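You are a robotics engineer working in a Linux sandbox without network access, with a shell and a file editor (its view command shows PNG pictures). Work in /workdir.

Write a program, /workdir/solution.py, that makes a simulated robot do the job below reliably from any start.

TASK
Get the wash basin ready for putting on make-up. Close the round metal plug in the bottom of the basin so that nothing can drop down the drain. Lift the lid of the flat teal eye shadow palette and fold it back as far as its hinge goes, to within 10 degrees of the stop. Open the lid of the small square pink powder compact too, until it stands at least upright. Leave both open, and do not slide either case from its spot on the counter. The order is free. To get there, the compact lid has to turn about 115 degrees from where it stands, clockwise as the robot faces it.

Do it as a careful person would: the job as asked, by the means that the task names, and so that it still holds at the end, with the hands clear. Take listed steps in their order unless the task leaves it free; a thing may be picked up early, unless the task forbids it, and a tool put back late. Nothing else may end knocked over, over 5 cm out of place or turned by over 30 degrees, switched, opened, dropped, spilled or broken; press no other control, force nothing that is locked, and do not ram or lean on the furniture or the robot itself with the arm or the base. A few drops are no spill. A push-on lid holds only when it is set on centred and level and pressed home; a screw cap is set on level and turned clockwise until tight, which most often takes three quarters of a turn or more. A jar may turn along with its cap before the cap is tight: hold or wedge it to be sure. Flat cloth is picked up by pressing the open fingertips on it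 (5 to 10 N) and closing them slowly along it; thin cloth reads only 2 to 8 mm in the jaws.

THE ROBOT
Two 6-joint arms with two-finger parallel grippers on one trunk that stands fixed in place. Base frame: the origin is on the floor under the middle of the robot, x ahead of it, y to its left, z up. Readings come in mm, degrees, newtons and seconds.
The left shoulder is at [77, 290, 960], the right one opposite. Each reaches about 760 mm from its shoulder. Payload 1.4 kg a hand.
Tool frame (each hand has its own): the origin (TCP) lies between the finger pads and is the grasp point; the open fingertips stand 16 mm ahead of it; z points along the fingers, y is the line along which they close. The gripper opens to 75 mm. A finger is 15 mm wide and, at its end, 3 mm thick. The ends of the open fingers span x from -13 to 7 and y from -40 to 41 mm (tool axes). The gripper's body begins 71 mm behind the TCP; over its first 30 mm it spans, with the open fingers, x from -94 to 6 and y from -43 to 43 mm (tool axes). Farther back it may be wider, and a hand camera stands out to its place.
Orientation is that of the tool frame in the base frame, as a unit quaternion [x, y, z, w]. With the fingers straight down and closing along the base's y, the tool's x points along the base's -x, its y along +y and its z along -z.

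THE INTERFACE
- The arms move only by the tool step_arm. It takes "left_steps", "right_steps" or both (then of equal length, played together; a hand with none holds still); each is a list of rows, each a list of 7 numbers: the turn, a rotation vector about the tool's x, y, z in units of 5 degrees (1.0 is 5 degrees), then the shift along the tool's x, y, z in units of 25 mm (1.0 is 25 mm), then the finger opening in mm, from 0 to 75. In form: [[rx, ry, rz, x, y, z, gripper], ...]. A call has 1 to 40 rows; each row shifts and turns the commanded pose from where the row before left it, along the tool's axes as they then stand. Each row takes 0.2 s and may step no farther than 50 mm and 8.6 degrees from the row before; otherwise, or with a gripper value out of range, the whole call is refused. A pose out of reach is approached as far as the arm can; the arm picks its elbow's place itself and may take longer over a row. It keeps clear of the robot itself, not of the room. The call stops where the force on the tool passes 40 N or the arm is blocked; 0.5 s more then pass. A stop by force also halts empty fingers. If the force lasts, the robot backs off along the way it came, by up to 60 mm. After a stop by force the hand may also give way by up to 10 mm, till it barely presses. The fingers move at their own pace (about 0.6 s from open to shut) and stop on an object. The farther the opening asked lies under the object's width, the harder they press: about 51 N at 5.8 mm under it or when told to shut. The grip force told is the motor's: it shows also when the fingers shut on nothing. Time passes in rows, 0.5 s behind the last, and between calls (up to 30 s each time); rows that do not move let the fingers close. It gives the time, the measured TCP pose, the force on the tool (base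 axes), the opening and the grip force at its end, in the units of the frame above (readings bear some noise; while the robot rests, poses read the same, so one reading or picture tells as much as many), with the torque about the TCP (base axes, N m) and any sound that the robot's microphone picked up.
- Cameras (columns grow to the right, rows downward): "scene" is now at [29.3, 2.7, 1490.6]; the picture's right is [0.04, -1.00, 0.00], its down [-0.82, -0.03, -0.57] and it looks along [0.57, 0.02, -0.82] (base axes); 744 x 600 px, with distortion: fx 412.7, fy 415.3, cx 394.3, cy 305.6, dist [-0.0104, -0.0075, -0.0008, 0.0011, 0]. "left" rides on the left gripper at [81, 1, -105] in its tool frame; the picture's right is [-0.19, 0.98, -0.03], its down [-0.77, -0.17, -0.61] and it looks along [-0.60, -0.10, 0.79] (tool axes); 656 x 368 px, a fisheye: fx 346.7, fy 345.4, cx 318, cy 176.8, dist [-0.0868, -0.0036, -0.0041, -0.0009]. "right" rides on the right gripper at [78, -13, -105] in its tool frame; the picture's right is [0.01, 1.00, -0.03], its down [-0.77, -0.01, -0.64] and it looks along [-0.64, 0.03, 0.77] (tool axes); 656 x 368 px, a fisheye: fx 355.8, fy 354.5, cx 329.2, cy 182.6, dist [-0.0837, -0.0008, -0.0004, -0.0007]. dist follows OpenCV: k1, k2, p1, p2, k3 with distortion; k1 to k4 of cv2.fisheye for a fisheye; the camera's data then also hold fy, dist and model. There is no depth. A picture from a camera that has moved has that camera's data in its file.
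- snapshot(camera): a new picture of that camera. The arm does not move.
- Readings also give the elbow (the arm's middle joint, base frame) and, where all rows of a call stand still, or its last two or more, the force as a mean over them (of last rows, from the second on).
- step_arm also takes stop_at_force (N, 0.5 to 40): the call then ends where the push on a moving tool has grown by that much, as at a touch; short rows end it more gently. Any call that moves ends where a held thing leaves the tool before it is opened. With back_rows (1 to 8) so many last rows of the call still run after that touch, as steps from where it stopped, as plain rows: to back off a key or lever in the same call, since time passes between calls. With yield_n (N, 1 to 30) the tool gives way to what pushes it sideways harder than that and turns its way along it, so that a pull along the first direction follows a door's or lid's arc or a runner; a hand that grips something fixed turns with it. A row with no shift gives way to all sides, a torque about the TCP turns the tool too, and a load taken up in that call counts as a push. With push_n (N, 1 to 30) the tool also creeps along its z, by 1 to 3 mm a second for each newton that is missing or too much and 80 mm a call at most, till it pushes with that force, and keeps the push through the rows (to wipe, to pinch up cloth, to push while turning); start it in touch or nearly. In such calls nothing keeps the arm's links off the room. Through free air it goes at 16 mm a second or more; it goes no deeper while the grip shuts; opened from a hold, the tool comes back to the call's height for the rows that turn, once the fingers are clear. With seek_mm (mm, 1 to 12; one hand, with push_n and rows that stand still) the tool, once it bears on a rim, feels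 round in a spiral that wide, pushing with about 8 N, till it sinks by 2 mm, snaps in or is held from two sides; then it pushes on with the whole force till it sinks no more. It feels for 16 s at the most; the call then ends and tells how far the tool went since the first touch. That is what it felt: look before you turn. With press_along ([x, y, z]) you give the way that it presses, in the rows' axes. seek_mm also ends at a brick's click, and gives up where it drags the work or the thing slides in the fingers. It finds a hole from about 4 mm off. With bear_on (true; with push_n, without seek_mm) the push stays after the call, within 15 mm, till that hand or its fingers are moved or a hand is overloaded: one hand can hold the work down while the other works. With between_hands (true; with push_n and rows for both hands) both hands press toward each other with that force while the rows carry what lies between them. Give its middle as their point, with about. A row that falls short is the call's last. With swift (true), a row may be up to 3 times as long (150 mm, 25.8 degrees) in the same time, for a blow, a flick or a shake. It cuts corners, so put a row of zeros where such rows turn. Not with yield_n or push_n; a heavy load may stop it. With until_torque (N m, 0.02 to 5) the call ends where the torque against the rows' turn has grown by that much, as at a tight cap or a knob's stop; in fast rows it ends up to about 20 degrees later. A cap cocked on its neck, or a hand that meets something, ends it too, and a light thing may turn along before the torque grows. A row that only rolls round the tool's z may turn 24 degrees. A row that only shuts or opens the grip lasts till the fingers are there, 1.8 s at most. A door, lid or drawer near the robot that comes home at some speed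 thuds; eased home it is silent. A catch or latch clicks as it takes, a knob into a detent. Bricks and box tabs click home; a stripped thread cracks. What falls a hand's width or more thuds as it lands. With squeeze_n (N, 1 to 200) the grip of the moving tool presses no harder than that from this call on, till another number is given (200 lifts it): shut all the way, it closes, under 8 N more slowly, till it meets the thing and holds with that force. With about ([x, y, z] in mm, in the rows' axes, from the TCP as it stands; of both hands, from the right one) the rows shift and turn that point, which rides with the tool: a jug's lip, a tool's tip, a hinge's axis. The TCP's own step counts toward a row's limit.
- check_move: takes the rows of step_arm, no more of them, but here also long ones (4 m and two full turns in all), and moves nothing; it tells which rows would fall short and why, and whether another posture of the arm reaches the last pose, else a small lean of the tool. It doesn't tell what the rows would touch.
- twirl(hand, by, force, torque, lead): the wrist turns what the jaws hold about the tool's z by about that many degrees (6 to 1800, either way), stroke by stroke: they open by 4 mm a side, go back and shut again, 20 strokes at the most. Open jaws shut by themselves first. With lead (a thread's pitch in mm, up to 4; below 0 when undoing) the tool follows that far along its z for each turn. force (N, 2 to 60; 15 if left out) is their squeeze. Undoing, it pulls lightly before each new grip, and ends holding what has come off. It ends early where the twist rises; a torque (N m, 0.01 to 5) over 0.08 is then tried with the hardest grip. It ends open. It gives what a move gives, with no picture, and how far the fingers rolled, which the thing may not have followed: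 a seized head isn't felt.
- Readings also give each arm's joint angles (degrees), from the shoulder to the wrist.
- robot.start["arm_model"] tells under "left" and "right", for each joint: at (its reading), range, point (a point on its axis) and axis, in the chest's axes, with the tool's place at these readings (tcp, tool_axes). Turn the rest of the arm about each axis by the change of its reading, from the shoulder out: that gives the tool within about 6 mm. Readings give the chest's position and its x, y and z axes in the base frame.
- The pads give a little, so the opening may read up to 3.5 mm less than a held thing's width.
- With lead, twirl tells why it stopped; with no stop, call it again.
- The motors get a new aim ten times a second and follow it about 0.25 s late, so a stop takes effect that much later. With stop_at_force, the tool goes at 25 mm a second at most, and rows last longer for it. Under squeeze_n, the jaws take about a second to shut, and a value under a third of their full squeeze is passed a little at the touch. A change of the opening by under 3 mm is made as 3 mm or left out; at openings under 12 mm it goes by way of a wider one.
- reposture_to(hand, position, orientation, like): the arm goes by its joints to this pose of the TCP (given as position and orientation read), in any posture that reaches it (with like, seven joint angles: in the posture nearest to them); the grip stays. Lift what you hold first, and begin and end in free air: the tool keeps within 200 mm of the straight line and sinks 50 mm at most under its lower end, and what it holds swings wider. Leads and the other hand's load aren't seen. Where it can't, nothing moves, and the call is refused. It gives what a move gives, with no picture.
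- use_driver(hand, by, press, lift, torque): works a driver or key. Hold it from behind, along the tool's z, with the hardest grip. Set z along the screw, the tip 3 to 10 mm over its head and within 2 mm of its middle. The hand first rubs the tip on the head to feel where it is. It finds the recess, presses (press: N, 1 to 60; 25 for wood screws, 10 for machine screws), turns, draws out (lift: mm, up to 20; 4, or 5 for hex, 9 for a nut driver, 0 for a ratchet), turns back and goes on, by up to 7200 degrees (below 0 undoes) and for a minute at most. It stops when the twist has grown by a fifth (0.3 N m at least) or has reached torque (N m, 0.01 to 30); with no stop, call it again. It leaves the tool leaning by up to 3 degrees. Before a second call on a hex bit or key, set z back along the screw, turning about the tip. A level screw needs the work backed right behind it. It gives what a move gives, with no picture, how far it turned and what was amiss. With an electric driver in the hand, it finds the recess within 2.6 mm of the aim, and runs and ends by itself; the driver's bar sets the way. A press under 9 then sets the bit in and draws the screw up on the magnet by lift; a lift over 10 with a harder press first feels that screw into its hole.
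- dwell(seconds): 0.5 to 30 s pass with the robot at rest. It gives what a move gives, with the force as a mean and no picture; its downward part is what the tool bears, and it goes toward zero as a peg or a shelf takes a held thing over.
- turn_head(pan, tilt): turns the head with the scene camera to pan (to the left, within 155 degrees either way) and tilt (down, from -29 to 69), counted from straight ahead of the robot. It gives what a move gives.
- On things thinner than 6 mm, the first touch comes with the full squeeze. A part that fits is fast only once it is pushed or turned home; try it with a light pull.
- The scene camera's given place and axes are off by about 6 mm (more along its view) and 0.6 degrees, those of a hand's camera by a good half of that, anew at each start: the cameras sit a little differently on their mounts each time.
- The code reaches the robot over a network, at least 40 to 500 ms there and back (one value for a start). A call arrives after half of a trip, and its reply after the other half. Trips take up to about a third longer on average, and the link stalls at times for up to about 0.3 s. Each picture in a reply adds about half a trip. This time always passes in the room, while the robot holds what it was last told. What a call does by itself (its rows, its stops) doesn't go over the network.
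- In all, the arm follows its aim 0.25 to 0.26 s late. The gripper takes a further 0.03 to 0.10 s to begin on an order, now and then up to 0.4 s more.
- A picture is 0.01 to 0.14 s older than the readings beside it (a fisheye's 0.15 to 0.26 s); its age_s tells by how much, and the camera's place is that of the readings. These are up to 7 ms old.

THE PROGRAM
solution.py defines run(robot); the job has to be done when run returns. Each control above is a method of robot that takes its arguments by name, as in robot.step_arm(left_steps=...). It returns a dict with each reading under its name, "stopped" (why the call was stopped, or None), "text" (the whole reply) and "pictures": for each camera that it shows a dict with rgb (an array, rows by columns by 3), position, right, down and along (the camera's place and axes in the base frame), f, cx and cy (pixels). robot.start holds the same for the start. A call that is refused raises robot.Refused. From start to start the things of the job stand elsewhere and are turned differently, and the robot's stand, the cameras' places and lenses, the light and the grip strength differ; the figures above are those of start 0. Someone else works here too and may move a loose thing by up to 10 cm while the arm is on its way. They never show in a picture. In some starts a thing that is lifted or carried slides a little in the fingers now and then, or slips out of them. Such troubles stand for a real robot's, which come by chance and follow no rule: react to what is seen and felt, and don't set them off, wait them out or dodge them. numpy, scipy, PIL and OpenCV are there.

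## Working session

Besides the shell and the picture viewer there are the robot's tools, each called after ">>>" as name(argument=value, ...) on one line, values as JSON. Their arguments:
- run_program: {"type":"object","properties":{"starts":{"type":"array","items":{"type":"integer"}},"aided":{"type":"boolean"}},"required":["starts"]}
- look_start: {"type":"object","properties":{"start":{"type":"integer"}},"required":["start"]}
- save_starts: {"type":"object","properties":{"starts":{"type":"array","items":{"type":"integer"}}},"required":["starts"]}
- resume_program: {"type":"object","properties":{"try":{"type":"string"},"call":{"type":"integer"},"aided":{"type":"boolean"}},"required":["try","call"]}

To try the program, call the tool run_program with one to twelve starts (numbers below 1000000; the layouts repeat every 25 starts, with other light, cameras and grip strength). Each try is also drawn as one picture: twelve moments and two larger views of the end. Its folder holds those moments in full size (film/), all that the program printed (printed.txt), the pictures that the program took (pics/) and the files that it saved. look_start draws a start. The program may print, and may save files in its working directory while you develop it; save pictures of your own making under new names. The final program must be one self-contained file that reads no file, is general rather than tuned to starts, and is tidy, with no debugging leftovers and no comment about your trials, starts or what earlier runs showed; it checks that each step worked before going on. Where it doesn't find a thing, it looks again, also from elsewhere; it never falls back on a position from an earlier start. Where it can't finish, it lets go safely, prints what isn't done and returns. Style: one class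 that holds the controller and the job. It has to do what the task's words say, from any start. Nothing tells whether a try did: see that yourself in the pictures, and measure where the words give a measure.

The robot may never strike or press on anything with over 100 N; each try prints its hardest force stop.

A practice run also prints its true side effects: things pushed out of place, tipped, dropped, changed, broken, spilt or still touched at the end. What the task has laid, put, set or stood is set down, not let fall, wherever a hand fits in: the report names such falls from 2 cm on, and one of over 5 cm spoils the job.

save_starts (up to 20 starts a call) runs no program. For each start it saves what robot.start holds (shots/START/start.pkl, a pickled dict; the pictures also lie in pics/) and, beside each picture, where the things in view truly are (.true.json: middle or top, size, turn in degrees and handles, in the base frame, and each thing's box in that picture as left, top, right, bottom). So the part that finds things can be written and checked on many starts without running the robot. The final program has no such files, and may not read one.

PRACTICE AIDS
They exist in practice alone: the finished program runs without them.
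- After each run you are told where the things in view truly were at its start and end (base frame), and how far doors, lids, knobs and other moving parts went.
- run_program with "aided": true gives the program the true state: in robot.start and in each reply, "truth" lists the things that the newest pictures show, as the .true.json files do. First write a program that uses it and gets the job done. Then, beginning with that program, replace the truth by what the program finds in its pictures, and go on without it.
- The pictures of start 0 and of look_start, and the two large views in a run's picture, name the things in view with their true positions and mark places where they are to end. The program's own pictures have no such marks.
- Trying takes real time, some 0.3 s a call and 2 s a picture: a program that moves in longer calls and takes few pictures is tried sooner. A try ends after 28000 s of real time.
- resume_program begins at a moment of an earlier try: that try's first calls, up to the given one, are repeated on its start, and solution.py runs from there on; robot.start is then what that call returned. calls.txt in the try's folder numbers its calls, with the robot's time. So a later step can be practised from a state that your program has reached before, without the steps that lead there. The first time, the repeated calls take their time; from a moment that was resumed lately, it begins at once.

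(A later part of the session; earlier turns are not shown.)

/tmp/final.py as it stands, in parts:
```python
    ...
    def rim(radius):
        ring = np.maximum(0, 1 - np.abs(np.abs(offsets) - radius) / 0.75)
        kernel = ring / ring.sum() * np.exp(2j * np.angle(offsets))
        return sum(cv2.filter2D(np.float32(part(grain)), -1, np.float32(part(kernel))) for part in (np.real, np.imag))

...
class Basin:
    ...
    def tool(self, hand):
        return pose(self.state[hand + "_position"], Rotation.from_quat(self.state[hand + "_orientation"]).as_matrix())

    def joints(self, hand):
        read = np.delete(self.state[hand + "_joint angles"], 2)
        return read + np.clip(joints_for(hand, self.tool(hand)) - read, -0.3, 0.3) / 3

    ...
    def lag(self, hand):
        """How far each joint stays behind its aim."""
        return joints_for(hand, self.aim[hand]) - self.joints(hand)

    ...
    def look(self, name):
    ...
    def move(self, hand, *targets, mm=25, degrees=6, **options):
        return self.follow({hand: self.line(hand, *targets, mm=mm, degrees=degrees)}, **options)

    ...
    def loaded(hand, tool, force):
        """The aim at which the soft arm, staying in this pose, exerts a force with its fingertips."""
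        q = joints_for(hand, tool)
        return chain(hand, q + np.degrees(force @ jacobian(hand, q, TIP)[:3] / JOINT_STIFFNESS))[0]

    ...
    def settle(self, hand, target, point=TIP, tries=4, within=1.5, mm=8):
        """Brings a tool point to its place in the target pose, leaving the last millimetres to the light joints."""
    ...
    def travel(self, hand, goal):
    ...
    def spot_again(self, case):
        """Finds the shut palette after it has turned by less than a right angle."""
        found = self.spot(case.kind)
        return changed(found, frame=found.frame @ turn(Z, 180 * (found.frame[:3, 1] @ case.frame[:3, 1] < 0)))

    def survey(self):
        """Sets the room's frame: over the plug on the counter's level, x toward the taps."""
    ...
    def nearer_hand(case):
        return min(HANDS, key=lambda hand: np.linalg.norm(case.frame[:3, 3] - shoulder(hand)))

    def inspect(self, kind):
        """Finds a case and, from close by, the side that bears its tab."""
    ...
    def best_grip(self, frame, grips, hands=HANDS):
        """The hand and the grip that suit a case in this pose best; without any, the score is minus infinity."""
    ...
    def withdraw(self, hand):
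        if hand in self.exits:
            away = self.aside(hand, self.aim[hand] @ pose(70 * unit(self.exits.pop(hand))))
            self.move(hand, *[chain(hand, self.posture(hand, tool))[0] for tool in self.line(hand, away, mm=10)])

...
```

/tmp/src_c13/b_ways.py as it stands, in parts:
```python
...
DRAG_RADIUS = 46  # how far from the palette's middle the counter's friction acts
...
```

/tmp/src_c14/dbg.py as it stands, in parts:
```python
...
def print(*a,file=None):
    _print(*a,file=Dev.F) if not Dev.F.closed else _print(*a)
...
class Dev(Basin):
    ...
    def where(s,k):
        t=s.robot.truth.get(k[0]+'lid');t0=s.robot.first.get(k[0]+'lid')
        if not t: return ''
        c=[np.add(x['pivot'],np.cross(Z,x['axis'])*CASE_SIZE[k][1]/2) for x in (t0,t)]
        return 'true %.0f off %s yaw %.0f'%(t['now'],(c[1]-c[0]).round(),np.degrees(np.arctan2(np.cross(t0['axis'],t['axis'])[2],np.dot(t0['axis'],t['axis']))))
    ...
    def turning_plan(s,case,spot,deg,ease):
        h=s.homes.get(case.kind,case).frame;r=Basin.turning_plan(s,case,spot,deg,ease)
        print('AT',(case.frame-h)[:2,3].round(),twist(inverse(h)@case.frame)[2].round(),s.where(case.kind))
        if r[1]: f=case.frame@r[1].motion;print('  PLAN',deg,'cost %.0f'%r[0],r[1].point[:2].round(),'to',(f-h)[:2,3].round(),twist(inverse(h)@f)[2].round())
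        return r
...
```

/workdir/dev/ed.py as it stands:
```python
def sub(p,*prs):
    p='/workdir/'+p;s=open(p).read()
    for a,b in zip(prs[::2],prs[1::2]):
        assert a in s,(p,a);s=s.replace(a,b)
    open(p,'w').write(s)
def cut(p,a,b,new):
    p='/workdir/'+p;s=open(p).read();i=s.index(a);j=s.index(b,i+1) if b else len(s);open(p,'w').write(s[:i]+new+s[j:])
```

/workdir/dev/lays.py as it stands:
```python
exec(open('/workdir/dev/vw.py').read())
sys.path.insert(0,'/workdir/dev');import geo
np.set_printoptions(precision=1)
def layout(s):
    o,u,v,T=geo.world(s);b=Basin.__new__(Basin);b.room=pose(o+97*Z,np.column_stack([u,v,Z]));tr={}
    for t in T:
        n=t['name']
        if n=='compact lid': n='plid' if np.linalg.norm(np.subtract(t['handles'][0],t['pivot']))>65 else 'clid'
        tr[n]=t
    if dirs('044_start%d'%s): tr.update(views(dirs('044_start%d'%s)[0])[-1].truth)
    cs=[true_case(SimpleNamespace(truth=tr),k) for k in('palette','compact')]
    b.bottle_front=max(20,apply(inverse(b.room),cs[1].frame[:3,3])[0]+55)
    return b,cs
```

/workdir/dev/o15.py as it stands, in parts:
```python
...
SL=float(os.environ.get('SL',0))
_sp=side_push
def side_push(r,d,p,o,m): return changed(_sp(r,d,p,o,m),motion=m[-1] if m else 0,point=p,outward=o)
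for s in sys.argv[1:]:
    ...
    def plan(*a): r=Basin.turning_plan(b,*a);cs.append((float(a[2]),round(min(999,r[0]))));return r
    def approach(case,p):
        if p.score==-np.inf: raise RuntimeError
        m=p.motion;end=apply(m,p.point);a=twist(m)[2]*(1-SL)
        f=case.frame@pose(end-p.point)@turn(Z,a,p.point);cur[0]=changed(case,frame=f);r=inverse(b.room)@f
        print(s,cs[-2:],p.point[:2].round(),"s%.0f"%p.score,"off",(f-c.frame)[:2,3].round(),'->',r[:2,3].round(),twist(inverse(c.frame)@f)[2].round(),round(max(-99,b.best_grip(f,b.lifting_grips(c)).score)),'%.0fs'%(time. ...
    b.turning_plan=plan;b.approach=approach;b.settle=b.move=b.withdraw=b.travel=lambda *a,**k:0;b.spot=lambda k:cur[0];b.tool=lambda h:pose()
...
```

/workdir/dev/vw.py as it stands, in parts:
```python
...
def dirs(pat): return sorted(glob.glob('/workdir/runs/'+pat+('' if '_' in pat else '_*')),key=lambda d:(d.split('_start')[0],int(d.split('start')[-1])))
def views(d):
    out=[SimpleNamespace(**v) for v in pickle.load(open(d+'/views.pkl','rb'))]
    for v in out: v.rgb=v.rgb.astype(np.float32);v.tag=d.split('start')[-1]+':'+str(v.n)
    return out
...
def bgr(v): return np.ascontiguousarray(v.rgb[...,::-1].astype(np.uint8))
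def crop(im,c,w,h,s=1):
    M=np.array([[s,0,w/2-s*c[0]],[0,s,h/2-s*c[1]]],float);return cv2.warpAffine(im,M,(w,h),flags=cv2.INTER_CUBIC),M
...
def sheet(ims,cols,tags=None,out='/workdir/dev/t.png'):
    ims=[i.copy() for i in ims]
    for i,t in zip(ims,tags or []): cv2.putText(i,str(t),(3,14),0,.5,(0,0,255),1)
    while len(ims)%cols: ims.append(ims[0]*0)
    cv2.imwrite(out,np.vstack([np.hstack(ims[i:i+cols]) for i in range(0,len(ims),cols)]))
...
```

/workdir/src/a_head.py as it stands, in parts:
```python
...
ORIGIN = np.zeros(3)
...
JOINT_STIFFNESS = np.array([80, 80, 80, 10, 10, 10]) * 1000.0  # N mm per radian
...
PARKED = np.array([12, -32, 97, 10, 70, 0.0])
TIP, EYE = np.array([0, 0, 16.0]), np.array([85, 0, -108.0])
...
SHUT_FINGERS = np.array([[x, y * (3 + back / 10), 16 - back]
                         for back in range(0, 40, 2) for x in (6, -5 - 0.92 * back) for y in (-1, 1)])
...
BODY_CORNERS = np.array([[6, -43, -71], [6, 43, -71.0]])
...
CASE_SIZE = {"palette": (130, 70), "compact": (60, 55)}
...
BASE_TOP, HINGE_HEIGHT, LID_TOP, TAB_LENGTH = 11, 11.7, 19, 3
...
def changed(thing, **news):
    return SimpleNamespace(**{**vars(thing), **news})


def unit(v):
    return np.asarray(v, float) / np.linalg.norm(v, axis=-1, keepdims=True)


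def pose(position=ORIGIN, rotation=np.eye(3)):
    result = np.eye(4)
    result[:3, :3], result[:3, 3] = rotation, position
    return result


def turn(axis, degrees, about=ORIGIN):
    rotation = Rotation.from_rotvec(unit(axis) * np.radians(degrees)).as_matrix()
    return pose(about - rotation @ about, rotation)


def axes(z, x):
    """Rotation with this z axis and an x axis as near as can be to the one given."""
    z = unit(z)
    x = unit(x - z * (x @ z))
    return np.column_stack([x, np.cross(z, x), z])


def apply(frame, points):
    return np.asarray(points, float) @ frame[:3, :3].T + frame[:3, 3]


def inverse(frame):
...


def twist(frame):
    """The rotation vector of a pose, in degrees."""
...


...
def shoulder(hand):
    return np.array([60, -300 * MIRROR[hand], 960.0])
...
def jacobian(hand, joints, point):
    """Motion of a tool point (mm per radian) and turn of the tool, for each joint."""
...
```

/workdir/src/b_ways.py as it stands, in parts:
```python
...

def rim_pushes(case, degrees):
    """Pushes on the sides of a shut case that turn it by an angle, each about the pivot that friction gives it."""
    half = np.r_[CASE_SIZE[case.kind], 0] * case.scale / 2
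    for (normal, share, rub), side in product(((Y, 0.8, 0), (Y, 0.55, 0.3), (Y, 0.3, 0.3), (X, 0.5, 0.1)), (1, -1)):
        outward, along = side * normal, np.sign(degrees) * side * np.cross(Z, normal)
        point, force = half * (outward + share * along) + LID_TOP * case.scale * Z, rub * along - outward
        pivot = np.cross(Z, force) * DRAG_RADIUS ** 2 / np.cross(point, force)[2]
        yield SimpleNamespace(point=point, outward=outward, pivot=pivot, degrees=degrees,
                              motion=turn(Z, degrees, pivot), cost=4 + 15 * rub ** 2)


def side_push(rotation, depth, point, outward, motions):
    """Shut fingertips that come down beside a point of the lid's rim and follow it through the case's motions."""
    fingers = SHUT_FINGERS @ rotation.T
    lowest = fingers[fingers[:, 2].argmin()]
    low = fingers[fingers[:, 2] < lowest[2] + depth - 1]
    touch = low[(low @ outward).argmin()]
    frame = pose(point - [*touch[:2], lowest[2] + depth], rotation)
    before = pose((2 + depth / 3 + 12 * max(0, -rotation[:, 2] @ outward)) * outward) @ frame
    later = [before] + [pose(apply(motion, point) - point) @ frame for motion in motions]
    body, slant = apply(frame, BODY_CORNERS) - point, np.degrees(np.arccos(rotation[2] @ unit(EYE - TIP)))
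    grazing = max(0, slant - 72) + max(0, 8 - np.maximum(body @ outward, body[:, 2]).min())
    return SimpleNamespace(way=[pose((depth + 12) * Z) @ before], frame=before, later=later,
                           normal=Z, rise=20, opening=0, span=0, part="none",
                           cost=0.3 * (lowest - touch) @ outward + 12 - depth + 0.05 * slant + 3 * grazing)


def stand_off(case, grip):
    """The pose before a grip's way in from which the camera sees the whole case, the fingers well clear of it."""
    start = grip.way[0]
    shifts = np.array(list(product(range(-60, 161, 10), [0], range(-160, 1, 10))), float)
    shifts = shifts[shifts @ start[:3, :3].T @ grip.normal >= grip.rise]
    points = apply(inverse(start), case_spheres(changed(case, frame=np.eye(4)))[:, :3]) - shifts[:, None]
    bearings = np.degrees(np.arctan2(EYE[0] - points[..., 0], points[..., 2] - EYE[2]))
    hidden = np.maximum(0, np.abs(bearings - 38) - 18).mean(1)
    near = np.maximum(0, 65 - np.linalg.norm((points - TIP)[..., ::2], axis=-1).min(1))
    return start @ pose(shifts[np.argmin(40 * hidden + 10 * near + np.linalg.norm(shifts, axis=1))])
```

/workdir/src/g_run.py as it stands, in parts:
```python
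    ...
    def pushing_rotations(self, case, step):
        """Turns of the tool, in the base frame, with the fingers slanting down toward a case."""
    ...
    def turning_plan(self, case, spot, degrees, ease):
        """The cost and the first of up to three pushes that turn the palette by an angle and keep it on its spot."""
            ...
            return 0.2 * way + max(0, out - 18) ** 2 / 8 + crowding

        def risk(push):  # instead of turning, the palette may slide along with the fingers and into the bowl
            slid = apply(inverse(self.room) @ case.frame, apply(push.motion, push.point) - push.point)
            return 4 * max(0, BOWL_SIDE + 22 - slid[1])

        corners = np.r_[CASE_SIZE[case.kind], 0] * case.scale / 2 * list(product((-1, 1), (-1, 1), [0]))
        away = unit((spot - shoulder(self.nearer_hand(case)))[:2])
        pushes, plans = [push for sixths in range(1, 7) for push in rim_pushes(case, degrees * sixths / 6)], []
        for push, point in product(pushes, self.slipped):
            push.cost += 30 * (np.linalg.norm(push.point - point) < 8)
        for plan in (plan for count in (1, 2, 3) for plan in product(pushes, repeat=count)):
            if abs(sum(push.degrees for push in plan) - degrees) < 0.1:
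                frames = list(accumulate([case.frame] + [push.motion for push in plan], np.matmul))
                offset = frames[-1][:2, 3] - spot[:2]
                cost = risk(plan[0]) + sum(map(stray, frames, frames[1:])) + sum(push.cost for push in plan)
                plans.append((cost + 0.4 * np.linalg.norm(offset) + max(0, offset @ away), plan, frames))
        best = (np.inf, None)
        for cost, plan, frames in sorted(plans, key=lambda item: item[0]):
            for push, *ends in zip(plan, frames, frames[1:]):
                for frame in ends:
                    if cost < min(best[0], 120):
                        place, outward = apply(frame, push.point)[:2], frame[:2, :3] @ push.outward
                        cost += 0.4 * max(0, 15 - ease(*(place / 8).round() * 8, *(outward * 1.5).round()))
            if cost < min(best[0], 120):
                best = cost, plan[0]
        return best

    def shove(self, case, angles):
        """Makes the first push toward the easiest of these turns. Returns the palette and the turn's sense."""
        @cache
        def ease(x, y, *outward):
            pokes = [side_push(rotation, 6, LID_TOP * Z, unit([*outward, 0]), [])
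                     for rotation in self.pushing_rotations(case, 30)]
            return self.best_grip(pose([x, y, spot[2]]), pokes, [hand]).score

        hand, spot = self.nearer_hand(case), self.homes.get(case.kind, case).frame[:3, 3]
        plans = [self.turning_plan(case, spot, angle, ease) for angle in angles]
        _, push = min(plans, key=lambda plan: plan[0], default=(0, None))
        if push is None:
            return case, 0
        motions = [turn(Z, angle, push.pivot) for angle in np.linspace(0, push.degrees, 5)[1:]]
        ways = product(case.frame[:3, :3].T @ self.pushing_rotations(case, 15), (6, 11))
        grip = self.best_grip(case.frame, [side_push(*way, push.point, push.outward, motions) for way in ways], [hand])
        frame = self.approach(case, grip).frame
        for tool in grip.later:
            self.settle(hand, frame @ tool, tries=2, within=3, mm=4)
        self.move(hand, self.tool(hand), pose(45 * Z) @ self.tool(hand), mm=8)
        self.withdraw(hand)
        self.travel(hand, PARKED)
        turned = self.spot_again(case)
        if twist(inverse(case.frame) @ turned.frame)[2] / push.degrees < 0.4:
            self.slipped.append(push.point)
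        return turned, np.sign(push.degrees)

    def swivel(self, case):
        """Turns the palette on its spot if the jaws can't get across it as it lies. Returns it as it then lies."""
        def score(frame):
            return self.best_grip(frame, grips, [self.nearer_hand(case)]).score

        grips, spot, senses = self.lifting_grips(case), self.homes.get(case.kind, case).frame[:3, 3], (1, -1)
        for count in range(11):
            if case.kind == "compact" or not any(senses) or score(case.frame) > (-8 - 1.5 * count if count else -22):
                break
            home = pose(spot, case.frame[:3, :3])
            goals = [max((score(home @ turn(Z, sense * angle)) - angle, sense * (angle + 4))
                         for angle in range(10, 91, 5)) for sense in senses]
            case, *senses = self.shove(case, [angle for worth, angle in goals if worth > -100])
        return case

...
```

```bash
cd /workdir && cat > dev/j11.py <<'E'
def job(b):
    b.survey();case=b.inspect('palette');hand='left';b.homes['palette']=case
    A=unit((case.frame[:3,3]-shoulder(hand))*[1,1,0]);away=A@case.frame[:3,:3];sy=-np.sign(away[1])
    def force():
        J=jacobian(hand,b.joints(hand),TIP)[:3];w=1/(JOINT_STIFFNESS*np.array([.3,1,.4,.2,.2,.3]))
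        F=np.linalg.lstsq(J.T*w[:,None],np.radians(b.lag(hand))*JOINT_STIFFNESS*w,rcond=None)[0];return np.array([F@A,F[2]])
    def drag(case,p,slant,roll,P):
        p=np.r_[p,LID_TOP*case.scale]
        R=case.frame[:3,:3].T@axes(Z,A)@Rotation.from_euler('ZYZ',[0,90+slant,roll],degrees=True).as_matrix()
        frame=pose(p-R@[6,0,16],R)
        g=SimpleNamespace(way=[pose(12*Z)@frame],frame=frame,later=[],normal=Z,rise=20,opening=0,span=0,part='none',cost=0)
        g=b.best_grip(case.frame,[g],[hand])
        if g.score==-np.inf: print('none');return case
        T=b.approach(case,g).frame@frame;b.settle(hand,T,tries=2);start=b.aim[hand];t0=apply(b.tool(hand),TIP);print('DRAG',P,roll,force())
        for s in (0,6,12,18,24,30,36):
            b.move(hand,b.loaded(hand,pose(-s*A)@start,-P*Z),mm=3);d=apply(b.tool(hand),TIP)-t0;print('   ',s,np.array([d@A,d[2]]),force(),b.lag(hand))
        b.move(hand,b.tool(hand),pose(45*Z)@b.tool(hand),mm=8);b.withdraw(hand);b.travel(hand,PARKED)
        t=b.spot_again(case);print(b.where('palette'))
        return t
    case=drag(case,[0,10*sy],35,-50,4)
    case=drag(case,[0,10*sy],35,-50,8)
    case=drag(case,[0,15*sy],36,0,8)
E
src/mk j11
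```

```text
undefined: set() unused: {'time'}
```

>>> run_program(starts=[130], aided=true)

```text
start 130: the program ran to its end; ended at 162 s after 104 calls; force stops 0; side effects: none; picture: runs/099_start130/film.png
truly, at the start (base frame, mm): basin stopper middle [613.0, -42.0, 701.0], slid to 14.0 (shut 0.0, open 14.0); compact lid middle [751.0, 192.0, 816.0], turned to -0.0 degrees (shut 0.0, open 115.0); compact lid middle [317.0, -75.0, 814.0], turned to -0.0 degrees (shut 0.0, open 115.0); powder compact middle [318.0, -75.0, 805.0], turned -54.0 degrees; tip-out tray middle [492.0, 125.0, 666.0], turned to -0.0 degrees (shut 0.0, open 40.0); soap pump middle [585.0, -295.0, 973.0], slid to -0.0 (shut 0.0, open 12.0); soap bottle middle [580.0, -300.0, 876.0], turned -169.0 degrees; small rubber duck middle [626.0, -263.0, 1059.0], turned -163.0 degrees; bath soap box middle [588.0, -319.0, 1056.0], turned -133.0 degrees
truly, at the end (base frame, mm): basin stopper middle [613.0, -42.0, 701.0], slid to 14.0 (shut 0.0, open 14.0); compact lid middle [752.0, 192.0, 816.0], turned to -0.0 degrees (shut 0.0, open 115.0); compact lid middle [317.0, -75.0, 814.0], turned to -0.0 degrees (shut 0.0, open 115.0); bathroom light switch middle [640.0, 385.0, 1204.0], turned to 50.0 degrees (shut 0.0, open 50.0); toothbrush middle [673.0, -258.0, 1131.0], turned -43.0 degrees; fan switch middle [678.0, 349.0, 1194.0], turned to -0.0 degrees (shut 0.0, open 50.0); bath soap box middle [588.0, -319.0, 1056.0], turned -133.0 degrees; small rubber duck middle [626.0, -263.0, 1059.0], turned -163.0 degrees; right mirror door middle [549.0, -297.0, 1729.0], slid to 0.0 (shut 0.0, open 225.0)
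truly, parts that move: basin stopper slides from 0 (shut) to 14 (open) mm: 14 at the start, 14 to 14 on the way, 14 at the end; compact lid turns from 0 (shut) to 115 (open) degrees: -0 at the start, -0 to -0 on the way, -0 at the end; compact lid turns from 0 (shut) to 115 (open) degrees: -0 at the start, -0 to -0 on the way, -0 at the end; tip-out tray turns from 0 (shut) to 40 (open) degrees: -0 at the start, -0 to -0 on the way, -0 at the end; soap pump slides from 0 (shut) to 12 (open) mm: -0 at the start, -0 to -0 on the way, -0 at the end; bathroom light switch turns from 0 (shut) to 50 (open) degrees: 50 at the start, 50 to 50 on the way, 50 at the end; fan switch turns from 0 (shut) to 50 (open) degrees: -0 at the start, -0 to -0 on the way, -0 at the end; right mirror door slides from 0 (shut) to 225 (open) mm: 0 at the start, 0 to 0 on the way, 0 at the end
```

```bash
cd /workdir && dev/tr 099 | cut -c1-130
```

```text
== runs/099_start130 104 161.4 s snapshot
ROOM [1.1 0.3 2. ] -0.5
DRAG 4 -50 [ 4.  -2.6]
    0 [ 0.4 -2.6] [ 0.  -4.5] [ 0.   2.1  1.4  4.9  0.7 -0.9]
    6 [-0.1 -2.3] [-0.1 -5.2] [-0.   1.1  2.5  5.8  0.6 -0.9]
    12 [-8.7 -1.6] [-1.  -4.2] [-0.1  1.7  1.8  5.6  0.6 -0.9]
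    18 [-13.6  -2.1] [-0.9 -4.5] [-0.   1.4  2.   5.8  0.6 -0.9]
    24 [-19.3  -1.8] [-1.4 -4.2] [-0.1  1.4  2.   5.8  0.5 -1. ]
    30 [-25.6  -2.1] [-1.2 -4. ] [-0.1  1.4  2.1  5.4  0.5 -1. ]
    36 [-47.2 -22. ] [-0.5 -2.3] [-0.1  1.4  0.6  2.8  0.5 -0.7]
true -0 off [0. 0. 0.] yaw 0
DRAG 8 -50 [ 1.9 -1.4]
    0 [-1.9 -4.6] [-1.2 -7.4] [ 0.1  4.4  1.8  9.1  1.2 -1.4]
    6 [-2.4 -4.7] [-1.5 -8.2] [ 0.   3.4  2.8 10.5  1.3 -1.4]
    12 [-8.1 -4.9] [-1.6 -8.3] [ 0.1  3.3  2.8 10.6  1.3 -1.4]
    18 [-13.8  -4.7] [-1.9 -8.3] [ 0.1  3.4  2.6 10.9  1.3 -1.5]
    24 [-18.7  -5.3] [-1.6 -8.2] [ 0.   2.9  3.2 10.5  1.2 -1.5]
    30 [-25.1  -5. ] [-1.4 -8.2] [ 0.1  3.   3.2 10.4  1.1 -1.5]
    36 [-32.2  -5.9] [-0.6 -8.3] [-0.   3.   3.4  9.6  1.1 -1.5]
true -0 off [0. 0. 0.] yaw 0
DRAG 8 0 [ 3.2 -4. ]
    0 [-3.1 -4.5] [-0.6 -8.1] [-0.5  4.2  2.5  8.9 -0.1 -0.2]
    6 [-5.5 -4.2] [  4.1 -12.6] [-0.4  3.3  4.2  8.6 -0.1 -0.2]
    12 [-11.8  -4.4] [  3.7 -12.2] [-0.4  3.3  4.   8.6 -0.1 -0.2]
    18 [-16.4  -4.2] [  5.4 -13.8] [-0.4  3.   4.6  8.3 -0.1 -0.2]
    24 [-22.6  -4.2] [  5.4 -13.7] [-0.4  3.1  4.5  8.2 -0.1 -0.2]
    30 [-28.7  -4.3] [  3.9 -12.4] [-0.4  3.1  4.1  8.5 -0.1 -0.2]
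    36 [-48.4 -24. ] [-1.1 -6.4] [-0.4  2.8  2.2  7.4 -0.1 -0.2]
true -0 off [1. 0. 0.] yaw 0
```

```bash
cd /workdir && cat > dev/j11.py <<'E'
def job(b):
    b.survey();case=b.inspect('palette');hand='left';b.homes['palette']=case
    A=unit((case.frame[:3,3]-shoulder(hand))*[1,1,0]);away=A@case.frame[:3,:3];sy=-np.sign(away[1]);sx=np.sign((inverse(b.room)@case.frame)[1,0])
    def force():
        J=jacobian(hand,b.joints(hand),TIP)[:3];w=1/(JOINT_STIFFNESS*np.array([.3,1,.4,.2,.2,.3]))
        F=np.linalg.lstsq(J.T*w[:,None],np.radians(b.lag(hand))*JOINT_STIFFNESS*w,rcond=None)[0];return np.array([F@A,F[2]])
    def drag(case,x,slant,roll,P,opening):
        p=np.array([x,sy*35*case.scale,LID_TOP*case.scale]);out=sy*Y
        R=case.frame[:3,:3].T@axes(Z,A)@Rotation.from_euler('ZYZ',[0,90+slant,roll],degrees=True).as_matrix()
        up=np.sign(R[2,1]);low,high=R@[0,-up*opening/2,16],R@[0,up*opening/2,16]
        frame=pose(p-[*low[:2],high[2]],R)
        g=SimpleNamespace(way=[pose(14*Z+14*out)@frame],frame=frame,later=[],normal=Z,rise=20,opening=opening,span=0,part='none',cost=0)
        g=b.best_grip(case.frame,[g],[hand])
        if g.score==-np.inf: print('none');return case
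        F=b.approach(case,g).frame
        for s in (5*Z+10*out,5*Z-4*out,-3*out): b.settle(hand,F@pose(s)@frame,tries=2,mm=4);b.look(hand)
        start=b.aim[hand];t0=apply(b.tool(hand),TIP);print('DRAG',P,roll,force(),g.score)
        for s in (0,8,16,24):
            b.move(hand,b.loaded(hand,pose(-s*A)@start,-P*Z),mm=3);d=apply(b.tool(hand),TIP)-t0;print('   ',s,np.array([d@A,d[2]]),force(),b.lag(hand))
        b.look(hand)
        b.move(hand,b.tool(hand),pose(45*Z-25*A)@b.tool(hand),mm=8);b.withdraw(hand);b.travel(hand,PARKED)
        t=b.spot_again(case);print(b.where('palette'))
        return t
    case=drag(case,-20*sx,40,-88,3,15)
    case=drag(case,40*sx,40,88,3,15)
    case=drag(case,-40*sx,45,-80,3,17)
E
src/mk j11
```

```text
undefined: set() unused: {'time'}
```

>>> run_program(starts=[130], aided=true)

```text
start 130: the program ran to its end; ended at 145 s after 104 calls; force stops 0; side effects: none; picture: runs/100_start130/film.png
truly, at the start (base frame, mm): basin stopper middle [613.0, -42.0, 701.0], slid to 14.0 (shut 0.0, open 14.0); compact lid middle [751.0, 192.0, 816.0], turned to -0.0 degrees (shut 0.0, open 115.0); compact lid middle [317.0, -75.0, 814.0], turned to -0.0 degrees (shut 0.0, open 115.0); powder compact middle [318.0, -75.0, 805.0], turned -54.0 degrees; tip-out tray middle [492.0, 125.0, 666.0], turned to -0.0 degrees (shut 0.0, open 40.0); soap pump middle [585.0, -295.0, 973.0], slid to -0.0 (shut 0.0, open 12.0); soap bottle middle [580.0, -300.0, 876.0], turned -169.0 degrees; small rubber duck middle [626.0, -263.0, 1059.0], turned -163.0 degrees; bath soap box middle [588.0, -319.0, 1056.0], turned -133.0 degrees
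truly, at the end (base frame, mm): basin stopper middle [613.0, -42.0, 701.0], slid to 14.0 (shut 0.0, open 14.0); compact lid middle [743.0, 188.0, 816.0], turned to -0.0 degrees (shut 0.0, open 115.0); compact lid middle [317.0, -75.0, 814.0], turned to -0.0 degrees (shut 0.0, open 115.0); bathroom light switch middle [640.0, 385.0, 1204.0], turned to 50.0 degrees (shut 0.0, open 50.0); toothbrush middle [673.0, -258.0, 1131.0], turned -43.0 degrees; fan switch middle [678.0, 349.0, 1194.0], turned to -0.0 degrees (shut 0.0, open 50.0); bath soap box middle [588.0, -319.0, 1056.0], turned -133.0 degrees; small rubber duck middle [626.0, -263.0, 1059.0], turned -163.0 degrees; right mirror door middle [549.0, -297.0, 1729.0], slid to 0.0 (shut 0.0, open 225.0)
truly, parts that move: basin stopper slides from 0 (shut) to 14 (open) mm: 14 at the start, 14 to 14 on the way, 14 at the end; compact lid turns from 0 (shut) to 115 (open) degrees: -0 at the start, -0 to -0 on the way, -0 at the end; compact lid turns from 0 (shut) to 115 (open) degrees: -0 at the start, -0 to -0 on the way, -0 at the end; tip-out tray turns from 0 (shut) to 40 (open) degrees: -0 at the start, -0 to -0 on the way, -0 at the end; soap pump slides from 0 (shut) to 12 (open) mm: -0 at the start, -0 to -0 on the way, -0 at the end; bathroom light switch turns from 0 (shut) to 50 (open) degrees: 50 at the start, 50 to 50 on the way, 50 at the end; fan switch turns from 0 (shut) to 50 (open) degrees: -0 at the start, -0 to -0 on the way, -0 at the end; right mirror door slides from 0 (shut) to 225 (open) mm: 0 at the start, 0 to 0 on the way, 0 at the end
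```

```bash
cd /workdir && dev/tr 100 | cut -c1-130; python - <<'E'
exec(open('/workdir/dev/vw.py').read())
V=[v for v in views(dirs('100_start130')[0]) if v.name=='left' and not hasattr(v,'guess') and v.n>22]
sheet([crop(bgr(v),np.array([330,180]),380,250,1.7)[0] for v in V],4,[v.tag for v in V])
E
```

```text
== runs/100_start130 104 145.3 s snapshot
ROOM [1.1 0.3 2. ] -0.5
DRAG 3 -88 [-1.8  0.8] 11.242656966017876
    0 [-0.9 -1.9] [-1.9 -2.7] [-0.1  1.5  0.6  4.9  0.7 -0.8]
    8 [-6.5 -2. ] [-1.8 -3. ] [-0.   1.   1.1  5.1  0.7 -0.8]
    16 [-13.9  -2.3] [-1.  -3.3] [-0.   0.8  1.7  4.6  0.7 -0.8]
    24 [-23.   -1.5] [-1.4 -2.8] [-0.1  1.   1.4  4.4  0.6 -0.9]
true -0 off [-8. -5.  0.] yaw -6
DRAG 3 88 [-0.2 -0.6] 2.9700529341417905
    0 [-0.8 -1.8] [-1.  -3.3] [ 0.   1.9  0.8  4.7 -0.5  0.5]
    8 [-5.4 -1.8] [-2.1 -3.1] [ 0.   1.3  1.3  5.5 -0.5  0.6]
    16 [-11.8  -1.9] [-2.8 -2.5] [ 0.1  0.9  1.8  5.4 -0.4  0.7]
    24 [-19.6  -2. ] [-2.1 -2.8] [ 0.1  0.8  2.   5.1 -0.5  0.8]
true -0 off [-9. -1.  0.] yaw -4
DRAG 3 -80 [-0.7 -0.3] 19.054093181333428
    0 [-0.8 -1.8] [-2.1 -2.3] [-0.1  2.   0.4  4.6  0.7 -0.7]
    8 [-4.9 -2.6] [-1.6 -3.3] [-0.1  1.1  1.4  5.1  0.8 -0.7]
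    16 [-13.6  -2.5] [-1.4 -3.3] [-0.1  1.2  1.3  4.9  0.9 -0.7]
    24 [-20.8  -3. ] [-1.1 -3.6] [-0.1  1.   1.6  4.9  0.9 -0.7]
true -0 off [-9. -4.  0.] yaw -8
```

View /workdir/dev/t.png

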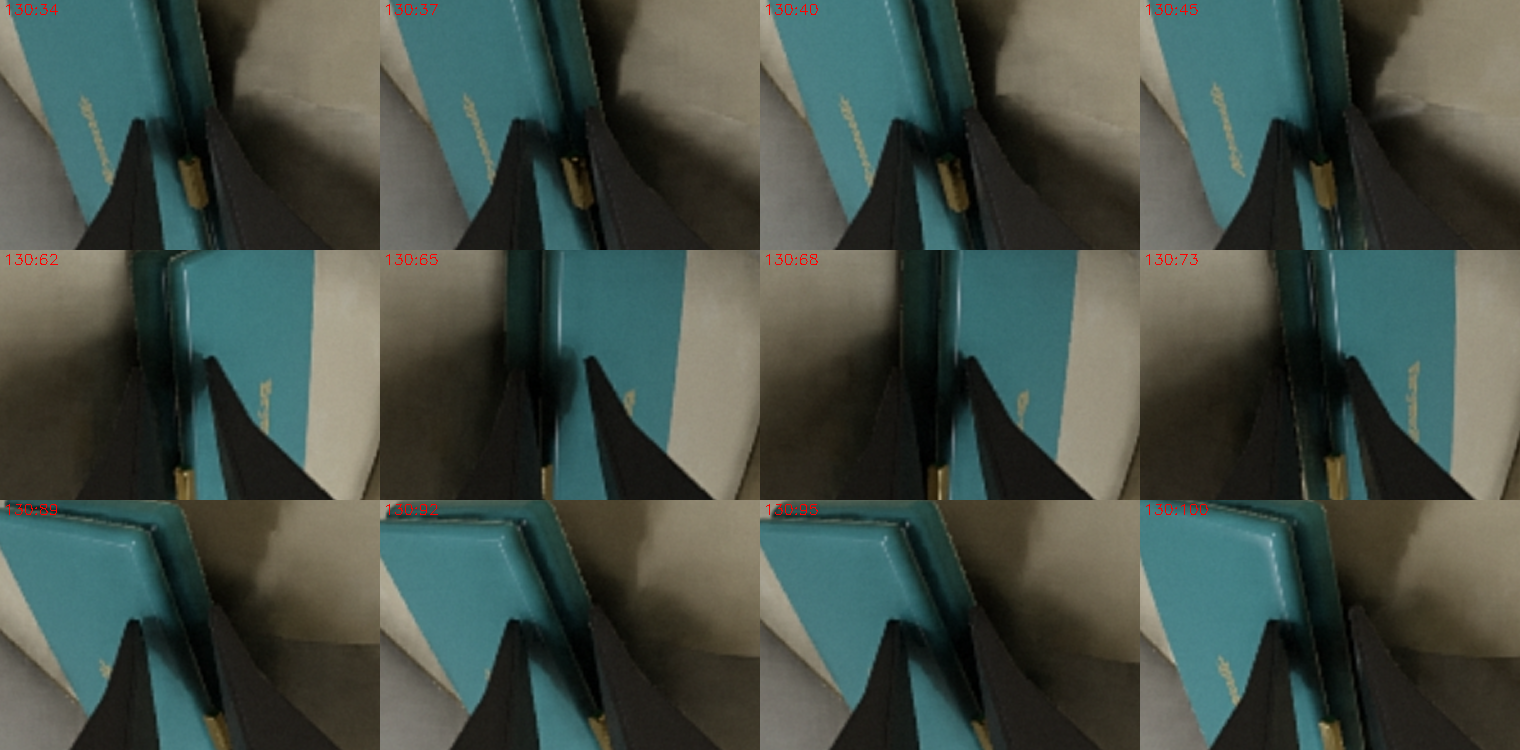

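```bash
cd /workdir
python - <<'E'
import numpy as np
from scipy.optimize import minimize_scalar
C=np.array([[61,31],[-61,31],[61,-31],[-61,-31.]])
def piv(p,v,P,W=1.3,free=False):
    N=(W+P)/4+P*(C[:,0]*p[0]/(4*61**2)+C[:,1]*p[1]/(4*31**2));N=np.maximum(N,0)
    def pw(w,v):
        r=C-p;return (N*np.hypot(v[0]-w*r[:,1],v[1]+w*r[:,0])).sum()
    if free: v=np.array([minimize_scalar(lambda s:minimize_scalar(lambda w:pw(w,[s,v[1]]),bounds=(-.1,.1),method='bounded').fun,bounds=(-3,3),method='bounded').x,v[1]])
    w=minimize_scalar(lambda w:pw(w,v),bounds=(-.1,.1),method='bounded',options=dict(xatol=1e-8)).x
    return (p+np.array([-v[1],v[0]])/w).round()
print('push',piv(np.array([54,35.]),[0,-1],0,free=True))
for x in (52,35):
  for P in (1.5,3):
    print(x,P,[(r,piv(np.array([x,29.]),[-r,1],P).tolist()) for r in (0,.3,.6,1)])
E
```

```text
push [-73.  -0.]
52 1.5 [(0, [-62.0, 29.0]), (0.3, [-74.0, -9.0]), (0.6, [-72.0, -45.0]), (1, [-61.0, -84.0])]
52 3 [(0, [-62.0, 29.0]), (0.3, [-75.0, -9.0]), (0.6, [-77.0, -48.0]), (1, [-65.0, -88.0])]
35 1.5 [(0, [-64.0, 29.0]), (0.3, [-90.0, -9.0]), (0.6, [-90.0, -46.0]), (1, [-87.0, -93.0])]
35 3 [(0, [-63.0, 29.0]), (0.3, [-98.0, -11.0]), (0.6, [-118.0, -63.0]), (1, [-119.0, -125.0])]
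```

```bash
cd /workdir && cat dev/ed.py && python - <<'E'
exec(open('dev/ed.py').read())
cut('src/b_ways.py','def rim_pushes','def stand_off','''def rim_pushes(case, degrees):
    """Pushes and pulls on a shut case's long sides that turn it by an angle, about the pivot that friction gives."""
    half = np.r_[CASE_SIZE[case.kind], 0] * case.scale / 2
    for (share, rub), side in product(((0.8, 0), (0.55, 0.25), (0.3, 0.25), (-0.7, 0), (-0.4, 0)), (1, -1)):
        outward, along = side * Y, -np.sign(degrees) * side * X
        point, force = half * (outward + share * along) + LID_TOP * case.scale * Z, rub * along - outward
        pivot = np.cross(Z, force) * DRAG_RADIUS ** 2 / np.cross(point, force)[2]
        yield SimpleNamespace(point=point, outward=outward, pivot=pivot, degrees=degrees, pulls=share < 0,
                              motion=turn(Z, degrees, pivot), cost=4)


def side_push(rotation, depth, outward):
    """Shut fingertips that come down beside the lid's rim. The poses count from the point that they push."""
    fingers = SHUT_FINGERS @ rotation.T
    lowest = fingers[fingers[:, 2].argmin()]
    low = fingers[fingers[:, 2] < lowest[2] + depth - 1]
    touch = low[(low @ outward).argmin()]
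    frame = pose(-np.r_[touch[:2], lowest[2] + depth], rotation)
    before = pose((2 + depth / 3 + 12 * max(0, -rotation[:, 2] @ outward)) * outward) @ frame
    return SimpleNamespace(way=[pose((depth + 12) * Z) @ before], entry=[before], frame=frame, opening=0,
                           cost=0.3 * (lowest - touch) @ outward + 12 - depth)


def edge_pull(rotation, outward):
    """Jaws ajar, one tip at the case's side and the other's pad on the lid. The poses count from a point of the rim."""
    apart = rotation[:, 1] * np.copysign(1, rotation[2, 1])
    opening = 11 / np.clip(apart[2], 0.3, 0.85)
    upper, lower = (SHUT_FINGERS * [1, 0, 1] @ rotation.T + side * opening / 2 * apart for side in (1, -1))
    pad = upper[upper[:, 2].argmin()]
    overlap = ((lower[lower[:, 2] < pad[2] + 1] - pad) @ outward).min()
    frame = pose(-pad - overlap * outward, rotation)
    way, *entry = (pose(up * Z + out * outward) @ frame for up, out in ((14, 14), (5, 10), (5, -3), (0, -2)))
    return SimpleNamespace(way=[way], entry=entry, frame=frame, opening=opening,
                           cost=max(0, 11 - overlap) ** 2 + 0.5 * (opening - 13))


def rim_grips(push, rotations):
    """The ways to make a push or a pull with the tool turned so, the fingers following the point that they touch."""
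    motions = [turn(Z, angle, push.pivot) for angle in np.linspace(0, push.degrees, 5)[1:]]
    for rotation in rotations:
        slant = np.degrees(np.arccos(rotation[2] @ unit(EYE - TIP)))
        pushes = (side_push(rotation, depth, push.outward) for depth in (6, 11))
        for grip in [edge_pull(rotation, push.outward)] if push.pulls else pushes:
            body = apply(grip.frame, BODY_CORNERS)
            grazing = max(0, slant - 72) + max(0, 8 - np.maximum(body @ push.outward, body[:, 2]).min())
            way, entry = pose(push.point) @ grip.way, pose(push.point) @ grip.entry
            yield changed(grip, way=way, entry=entry, frame=entry[0], normal=Z, rise=20, span=0, part="none",
                          later=[pose(apply(motion, push.point)) @ grip.frame for motion in motions],
                          cost=grip.cost + 0.05 * slant + 3 * grazing)


''')
E
sed -n '/^def rim_grips/,/^def stand_off/p' src/b_ways.py | tail -5
```

```text
def sub(p,*prs):
    p='/workdir/'+p;s=open(p).read()
    for a,b in zip(prs[::2],prs[1::2]):
        assert a in s,(p,a);s=s.replace(a,b)
    open(p,'w').write(s)
def cut(p,a,b,new):
    p='/workdir/'+p;s=open(p).read();i=s.index(a);j=s.index(b,i+1) if b else len(s);open(p,'w').write(s[:i]+new+s[j:])
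                          later=[pose(apply(motion, push.point)) @ grip.frame for motion in motions],
                          cost=grip.cost + 0.05 * slant + 3 * grazing)


def stand_off(case, grip):
```

```bash
cd /workdir && python - <<'E'
exec(open('dev/ed.py').read())
sub('src/g_run.py',
"""                        place, outward = apply(frame, push.point)[:2], frame[:2, :3] @ push.outward
                        cost += 0.4 * max(0, 15 - ease(*(place / 8).round() * 8, *(outward * 1.5).round()))
""",
"""                        place, side = apply(frame, push.point)[:2], frame[:2, :3] @ push.outward
                        cost += 0.4 * max(0, 15 - ease(push.pulls, *(place / 8).round() * 8, *(side * 2.5).round()))
""")
cut('src/g_run.py','    def shove','    def swivel(','''    def shove(self, case, angles):
        """Makes the first push or pull toward the easiest of these turns. Returns the palette and the turn's sense."""
        @cache
        def ease(pulls, x, y, *side):
            poke = SimpleNamespace(point=LID_TOP * Z, outward=unit([*side, 0]), pivot=ORIGIN, degrees=0, pulls=pulls)
            grips = rim_grips(poke, self.pushing_rotations(case, 30))
            return self.best_grip(pose([x, y, spot[2]]), grips, [hand]).score

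        hand, spot = self.nearer_hand(case), self.homes.get(case.kind, case).frame[:3, 3]
        plans = [self.turning_plan(case, spot, angle, ease) for angle in angles]
        _, push = min(plans, key=lambda plan: plan[0], default=(0, None))
        if push is None:
            return case, 0
        grips = rim_grips(push, case.frame[:3, :3].T @ self.pushing_rotations(case, 15))
        grip = self.best_grip(case.frame, grips, [hand])
        frame = self.approach(case, grip).frame
        for tool in [*grip.entry, *([] if push.pulls else grip.later)]:
            self.settle(hand, frame @ tool, tries=2, within=1.5 if push.pulls else 3, mm=4)
        outward = (frame @ push.motion)[:3, :3] @ push.outward * push.pulls
        if push.pulls:
            aims = self.aim[hand] @ inverse(grip.entry[-1]) @ grip.later
            self.move(hand, *[self.loaded(hand, aim, outward - 3 * Z) for aim in (self.aim[hand], *aims)], mm=3)
        self.move(hand, *[pose(10 * outward + height * Z) @ self.tool(hand) for height in (0, 45)], mm=8)
        self.withdraw(hand)
        self.travel(hand, PARKED)
        turned = self.spot_again(case)
        if twist(inverse(case.frame) @ turned.frame)[2] / push.degrees < 0.3:
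            self.slipped.append(push.point)
        return turned, np.sign(push.degrees)

''')
sub('dev/o15.py','''_sp=side_push
def side_push(r,d,p,o,m): return changed(_sp(r,d,p,o,m),motion=m[-1] if m else 0,point=p,outward=o)''','''_rg=rim_grips
def rim_grips(p,r): return [changed(g,motion=p.motion,point=p.point,pulls=p.pulls) for g in _rg(p,r)]''','"s%.0f"%p.score,','"pull" if p.pulls else "push","s%.0f c%.0f o%.0f"%(p.score,p.cost,p.opening),')
sub('src/dbg.py',"r[1].point[:2].round(),'to'","r[1].point[:2].round(),'pull'*r[1].pulls,'to'")
E
(SL=0.1 timeout 560 python dev/o15.py 094_start130 092_start105 094_start124 095_start30 > /tmp/a.txt 2>&1 &  SL=0.1 timeout 560 python dev/o15.py 093_start118 090_start49 093_start116 092_start111 092_start103 > /tmp/b.txt 2>&1; wait); cat /tmp/a.txt /tmp/b.txt
```

```text
Traceback (most recent call last):
  File "/workdir/dev/o15.py", line 17, in <module>
    try: b.swivel(c);print(s,'end',cs)
         ~~~~~~~~^^^
  File "<string>", line 1524, in swivel
  File "<string>", line 1491, in shove
  File "/workdir/dev/o15.py", line 10, in plan
    def plan(*a): r=Basin.turning_plan(b,*a);cs.append((float(a[2]),round(min(999,r[0]))));return r
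                    ~~~~~~~~~~~~~~~~~~^^^^^^
  File "<string>", line 1477, in turning_plan
  File "<string>", line 1487, in ease
  File "/workdir/dev/o15.py", line 6, in rim_grips
    def rim_grips(p,r): return [changed(g,motion=p.motion,point=p.point,pulls=p.pulls) for g in _rg(p,r)]
                                                 ^^^^^^^^
AttributeError: 'types.SimpleNamespace' object has no attribute 'motion'
Traceback (most recent call last):
  File "/workdir/dev/o15.py", line 17, in <module>
    try: b.swivel(c);print(s,'end',cs)
         ~~~~~~~~^^^
  File "<string>", line 1524, in swivel
  File "<string>", line 1491, in shove
  File "/workdir/dev/o15.py", line 10, in plan
    def plan(*a): r=Basin.turning_plan(b,*a);cs.append((float(a[2]),round(min(999,r[0]))));return r
                    ~~~~~~~~~~~~~~~~~~^^^^^^
  File "<string>", line 1477, in turning_plan
  File "<string>", line 1487, in ease
  File "/workdir/dev/o15.py", line 6, in rim_grips
    def rim_grips(p,r): return [changed(g,motion=p.motion,point=p.point,pulls=p.pulls) for g in _rg(p,r)]
                                                 ^^^^^^^^
AttributeError: 'types.SimpleNamespace' object has no attribute 'motion'
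```

```bash
cd /workdir && sed -i "s/motion=p.motion,point=p.point,pulls/motion=getattr(p,'motion',0),point=p.point,pulls/" dev/o15.py
(SL=0.1 timeout 560 python -u dev/o15.py 094_start130 092_start105 094_start124 095_start30 > /tmp/a.txt 2>&1 &  SL=0.1 timeout 560 python -u dev/o15.py 093_start118 090_start49 093_start116 092_start111 092_start103 > /tmp/b.txt 2>&1; wait); cat /tmp/a.txt /tmp/b.txt
```

```text
094_start130 [(69.0, 32), (-59.0, 45)] [27. 37.] pull s18 c6 o17 off [-19.   0.] -> [-66. 262.] 10.0 -99 24s
094_start130 [(59.0, 26)] [-54.  37.] push s11 c10 o0 off [7. 7.] -> [-52. 284.] 37.0 -99 34s
094_start130 [(34.0, 18)] [48. 37.] pull s20 c5 o17 off [-12. -14.] -> [-52. 257.] 62.0 -1 42s
094_start130 end []
092_start105 [(69.0, 35), (-59.0, 43)] [27. 37.] pull s18 c6 o17 off [-19.  -0.] -> [-68. 259.] 10.0 -99 27s
092_start105 [(54.0, 24)] [-54.  37.] push s-23 c10 o0 off [12. 10.] -> [-53. 288.] 43.0 -99 37s
092_start105 [(24.0, 11)] [47. 37.] pull s19 c6 o18 off [-3. -8.] -> [-51. 264.] 64.0 -7 42s
092_start105 end []
094_start124 [(49.0, 26), (-84.0, 53)] [ 52. -35.] push s20 c5 o0 off [7. 2.] -> [-19. 271.] 7.0 -99 23s
094_start124 [(34.0, 20)] [-26. -35.] pull s19 c6 o17 off [-17. -14.] -> [-28. 243.] 23.0 -74 33s
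094_start124 [(19.0, 9)] [ 36. -35.] push s18 c5 o0 off [ 1. -3.] -> [-21. 263.] 40.0 -10 38s
094_start124 end []
095_start30 [(69.0, 30), (-59.0, 35)] [-53.  36.] push s8 c10 o0 off [21.  0.] -> [-41. 281.] 21.0 -99 24s
095_start30 [(44.0, 26)] [46. 36.] pull s18 c5 o16 off [14. -2.] -> [-45. 275.] 27.0 -99 33s
095_start30 [(39.0, 25)] [-53.  36.] push s17 c5 o0 off [20. -0.] -> [-42. 280.] 33.0 -99 44s
095_start30 [(34.0, 25)] [46. 36.] pull s19 c5 o17 off [15. -3.] -> [-43. 274.] 38.0 -99 53s
095_start30 [(29.0, 26)] [46. 36.] pull s19 c6 o18 off [11. -6.] -> [-44. 269.] 43.0 -99 66s
095_start30 [(24.0, 24)] [46. 36.] pull s20 c5 o18 off [ -2. -22.] -> [-44. 249.] 61.0 -4 77s
095_start30 end []
093_start118 [(64.0, 30), (-69.0, 37)] [ 55. -37.] push s20 c5 o0 off [10. -0.] -> [ 32. 267.] 10.0 -99 27s
093_start118 [(54.0, 28)] [ 55. -37.] push s19 c5 o0 off [18.  1.] -> [ 37. 273.] 18.0 -99 41s
093_start118 [(44.0, 26)] [-48. -37.] pull s20 c5 o17 off [11. -2.] -> [ 34. 266.] 24.0 -99 55s
093_start118 [(39.0, 26)] [ 38. -37.] push s19 c5 o0 off [18. -1.] -> [ 38. 272.] 30.0 -99 71s
093_start118 [(34.0, 27)] [-48. -37.] pull s20 c5 o16 off [13. -4.] -> [ 37. 266.] 35.0 -99 83s
093_start118 [(29.0, 27)] [-48. -37.] pull s20 c5 o15 off [ 9. -7.] -> [ 37. 262.] 40.0 -99 98s
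093_start118 [(24.0, 27)] [-48. -37.] pull s20 c5 o15 off [ -1. -19.] -> [ 39. 246.] 54.0 -8 110s
093_start118 end []
090_start49 [(49.0, 23), (-84.0, 53)] [ 51. -35.] push s20 c5 o0 off [7. 2.] -> [-20. 272.] 7.0 -99 19s
090_start49 [(34.0, 20)] [-26. -35.] pull s19 c6 o17 off [-17. -14.] -> [-29. 244.] 23.0 -64 30s
090_start49 [(19.0, 10)] [ 35. -35.] push s16 c5 o0 off [ 1. -3.] -> [-22. 264.] 40.0 -10 36s
090_start49 end []
093_start116 [(14.0, 12)] [-46. -36.] pull s19 c6 o17 off [ -7. -13.] -> [-10. 272.] 13.0 -10 9s
093_start116 [(14.0, 28)] [-46. -36.] pull s15 c6 o17 off [-10. -26.] -> [ -2. 260.] 25.0 -4 19s
093_start116 end []
092_start111 [(44.0, 19), (-59.0, 37)] [-45. -35.] pull s20 c5 o17 off [ -1. -23.] -> [-24. 263.] 20.0 -11 16s
092_start111 [(24.0, 10)] [ 35. -35.] push s21 c4 o0 off [-0.  4.] -> [-21. 289.] 41.0 -4 21s
092_start111 end []
092_start103 [(94.0, 58), (-44.0, 38)] [-53. -36.] push s17 c8 o0 off [-20.  -0.] -> [-78. 270.] -20.0 -29 58s
092_start103 [(-24.0, 38)] [-53. -36.] push s20 c5 o0 off [-24.   0.] -> [-81. 270.] -23.0 -5 87s
092_start103 end []
```

```bash
cd /workdir && python - <<'E'
exec(open('dev/ed.py').read())
sub('src/g_run.py',
"""        pushes, plans = [push for sixths in range(1, 7) for push in rim_pushes(case, degrees * sixths / 6)], []
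""",
"""        angles = [angle for angle in np.linspace(0, degrees, 7) if abs(angle) >= 10]
        pushes, plans = [push for angle in angles for push in rim_pushes(case, angle)], []
""")
E
src/mk j8
```

```text
undefined: set() unused: {'time'}
```

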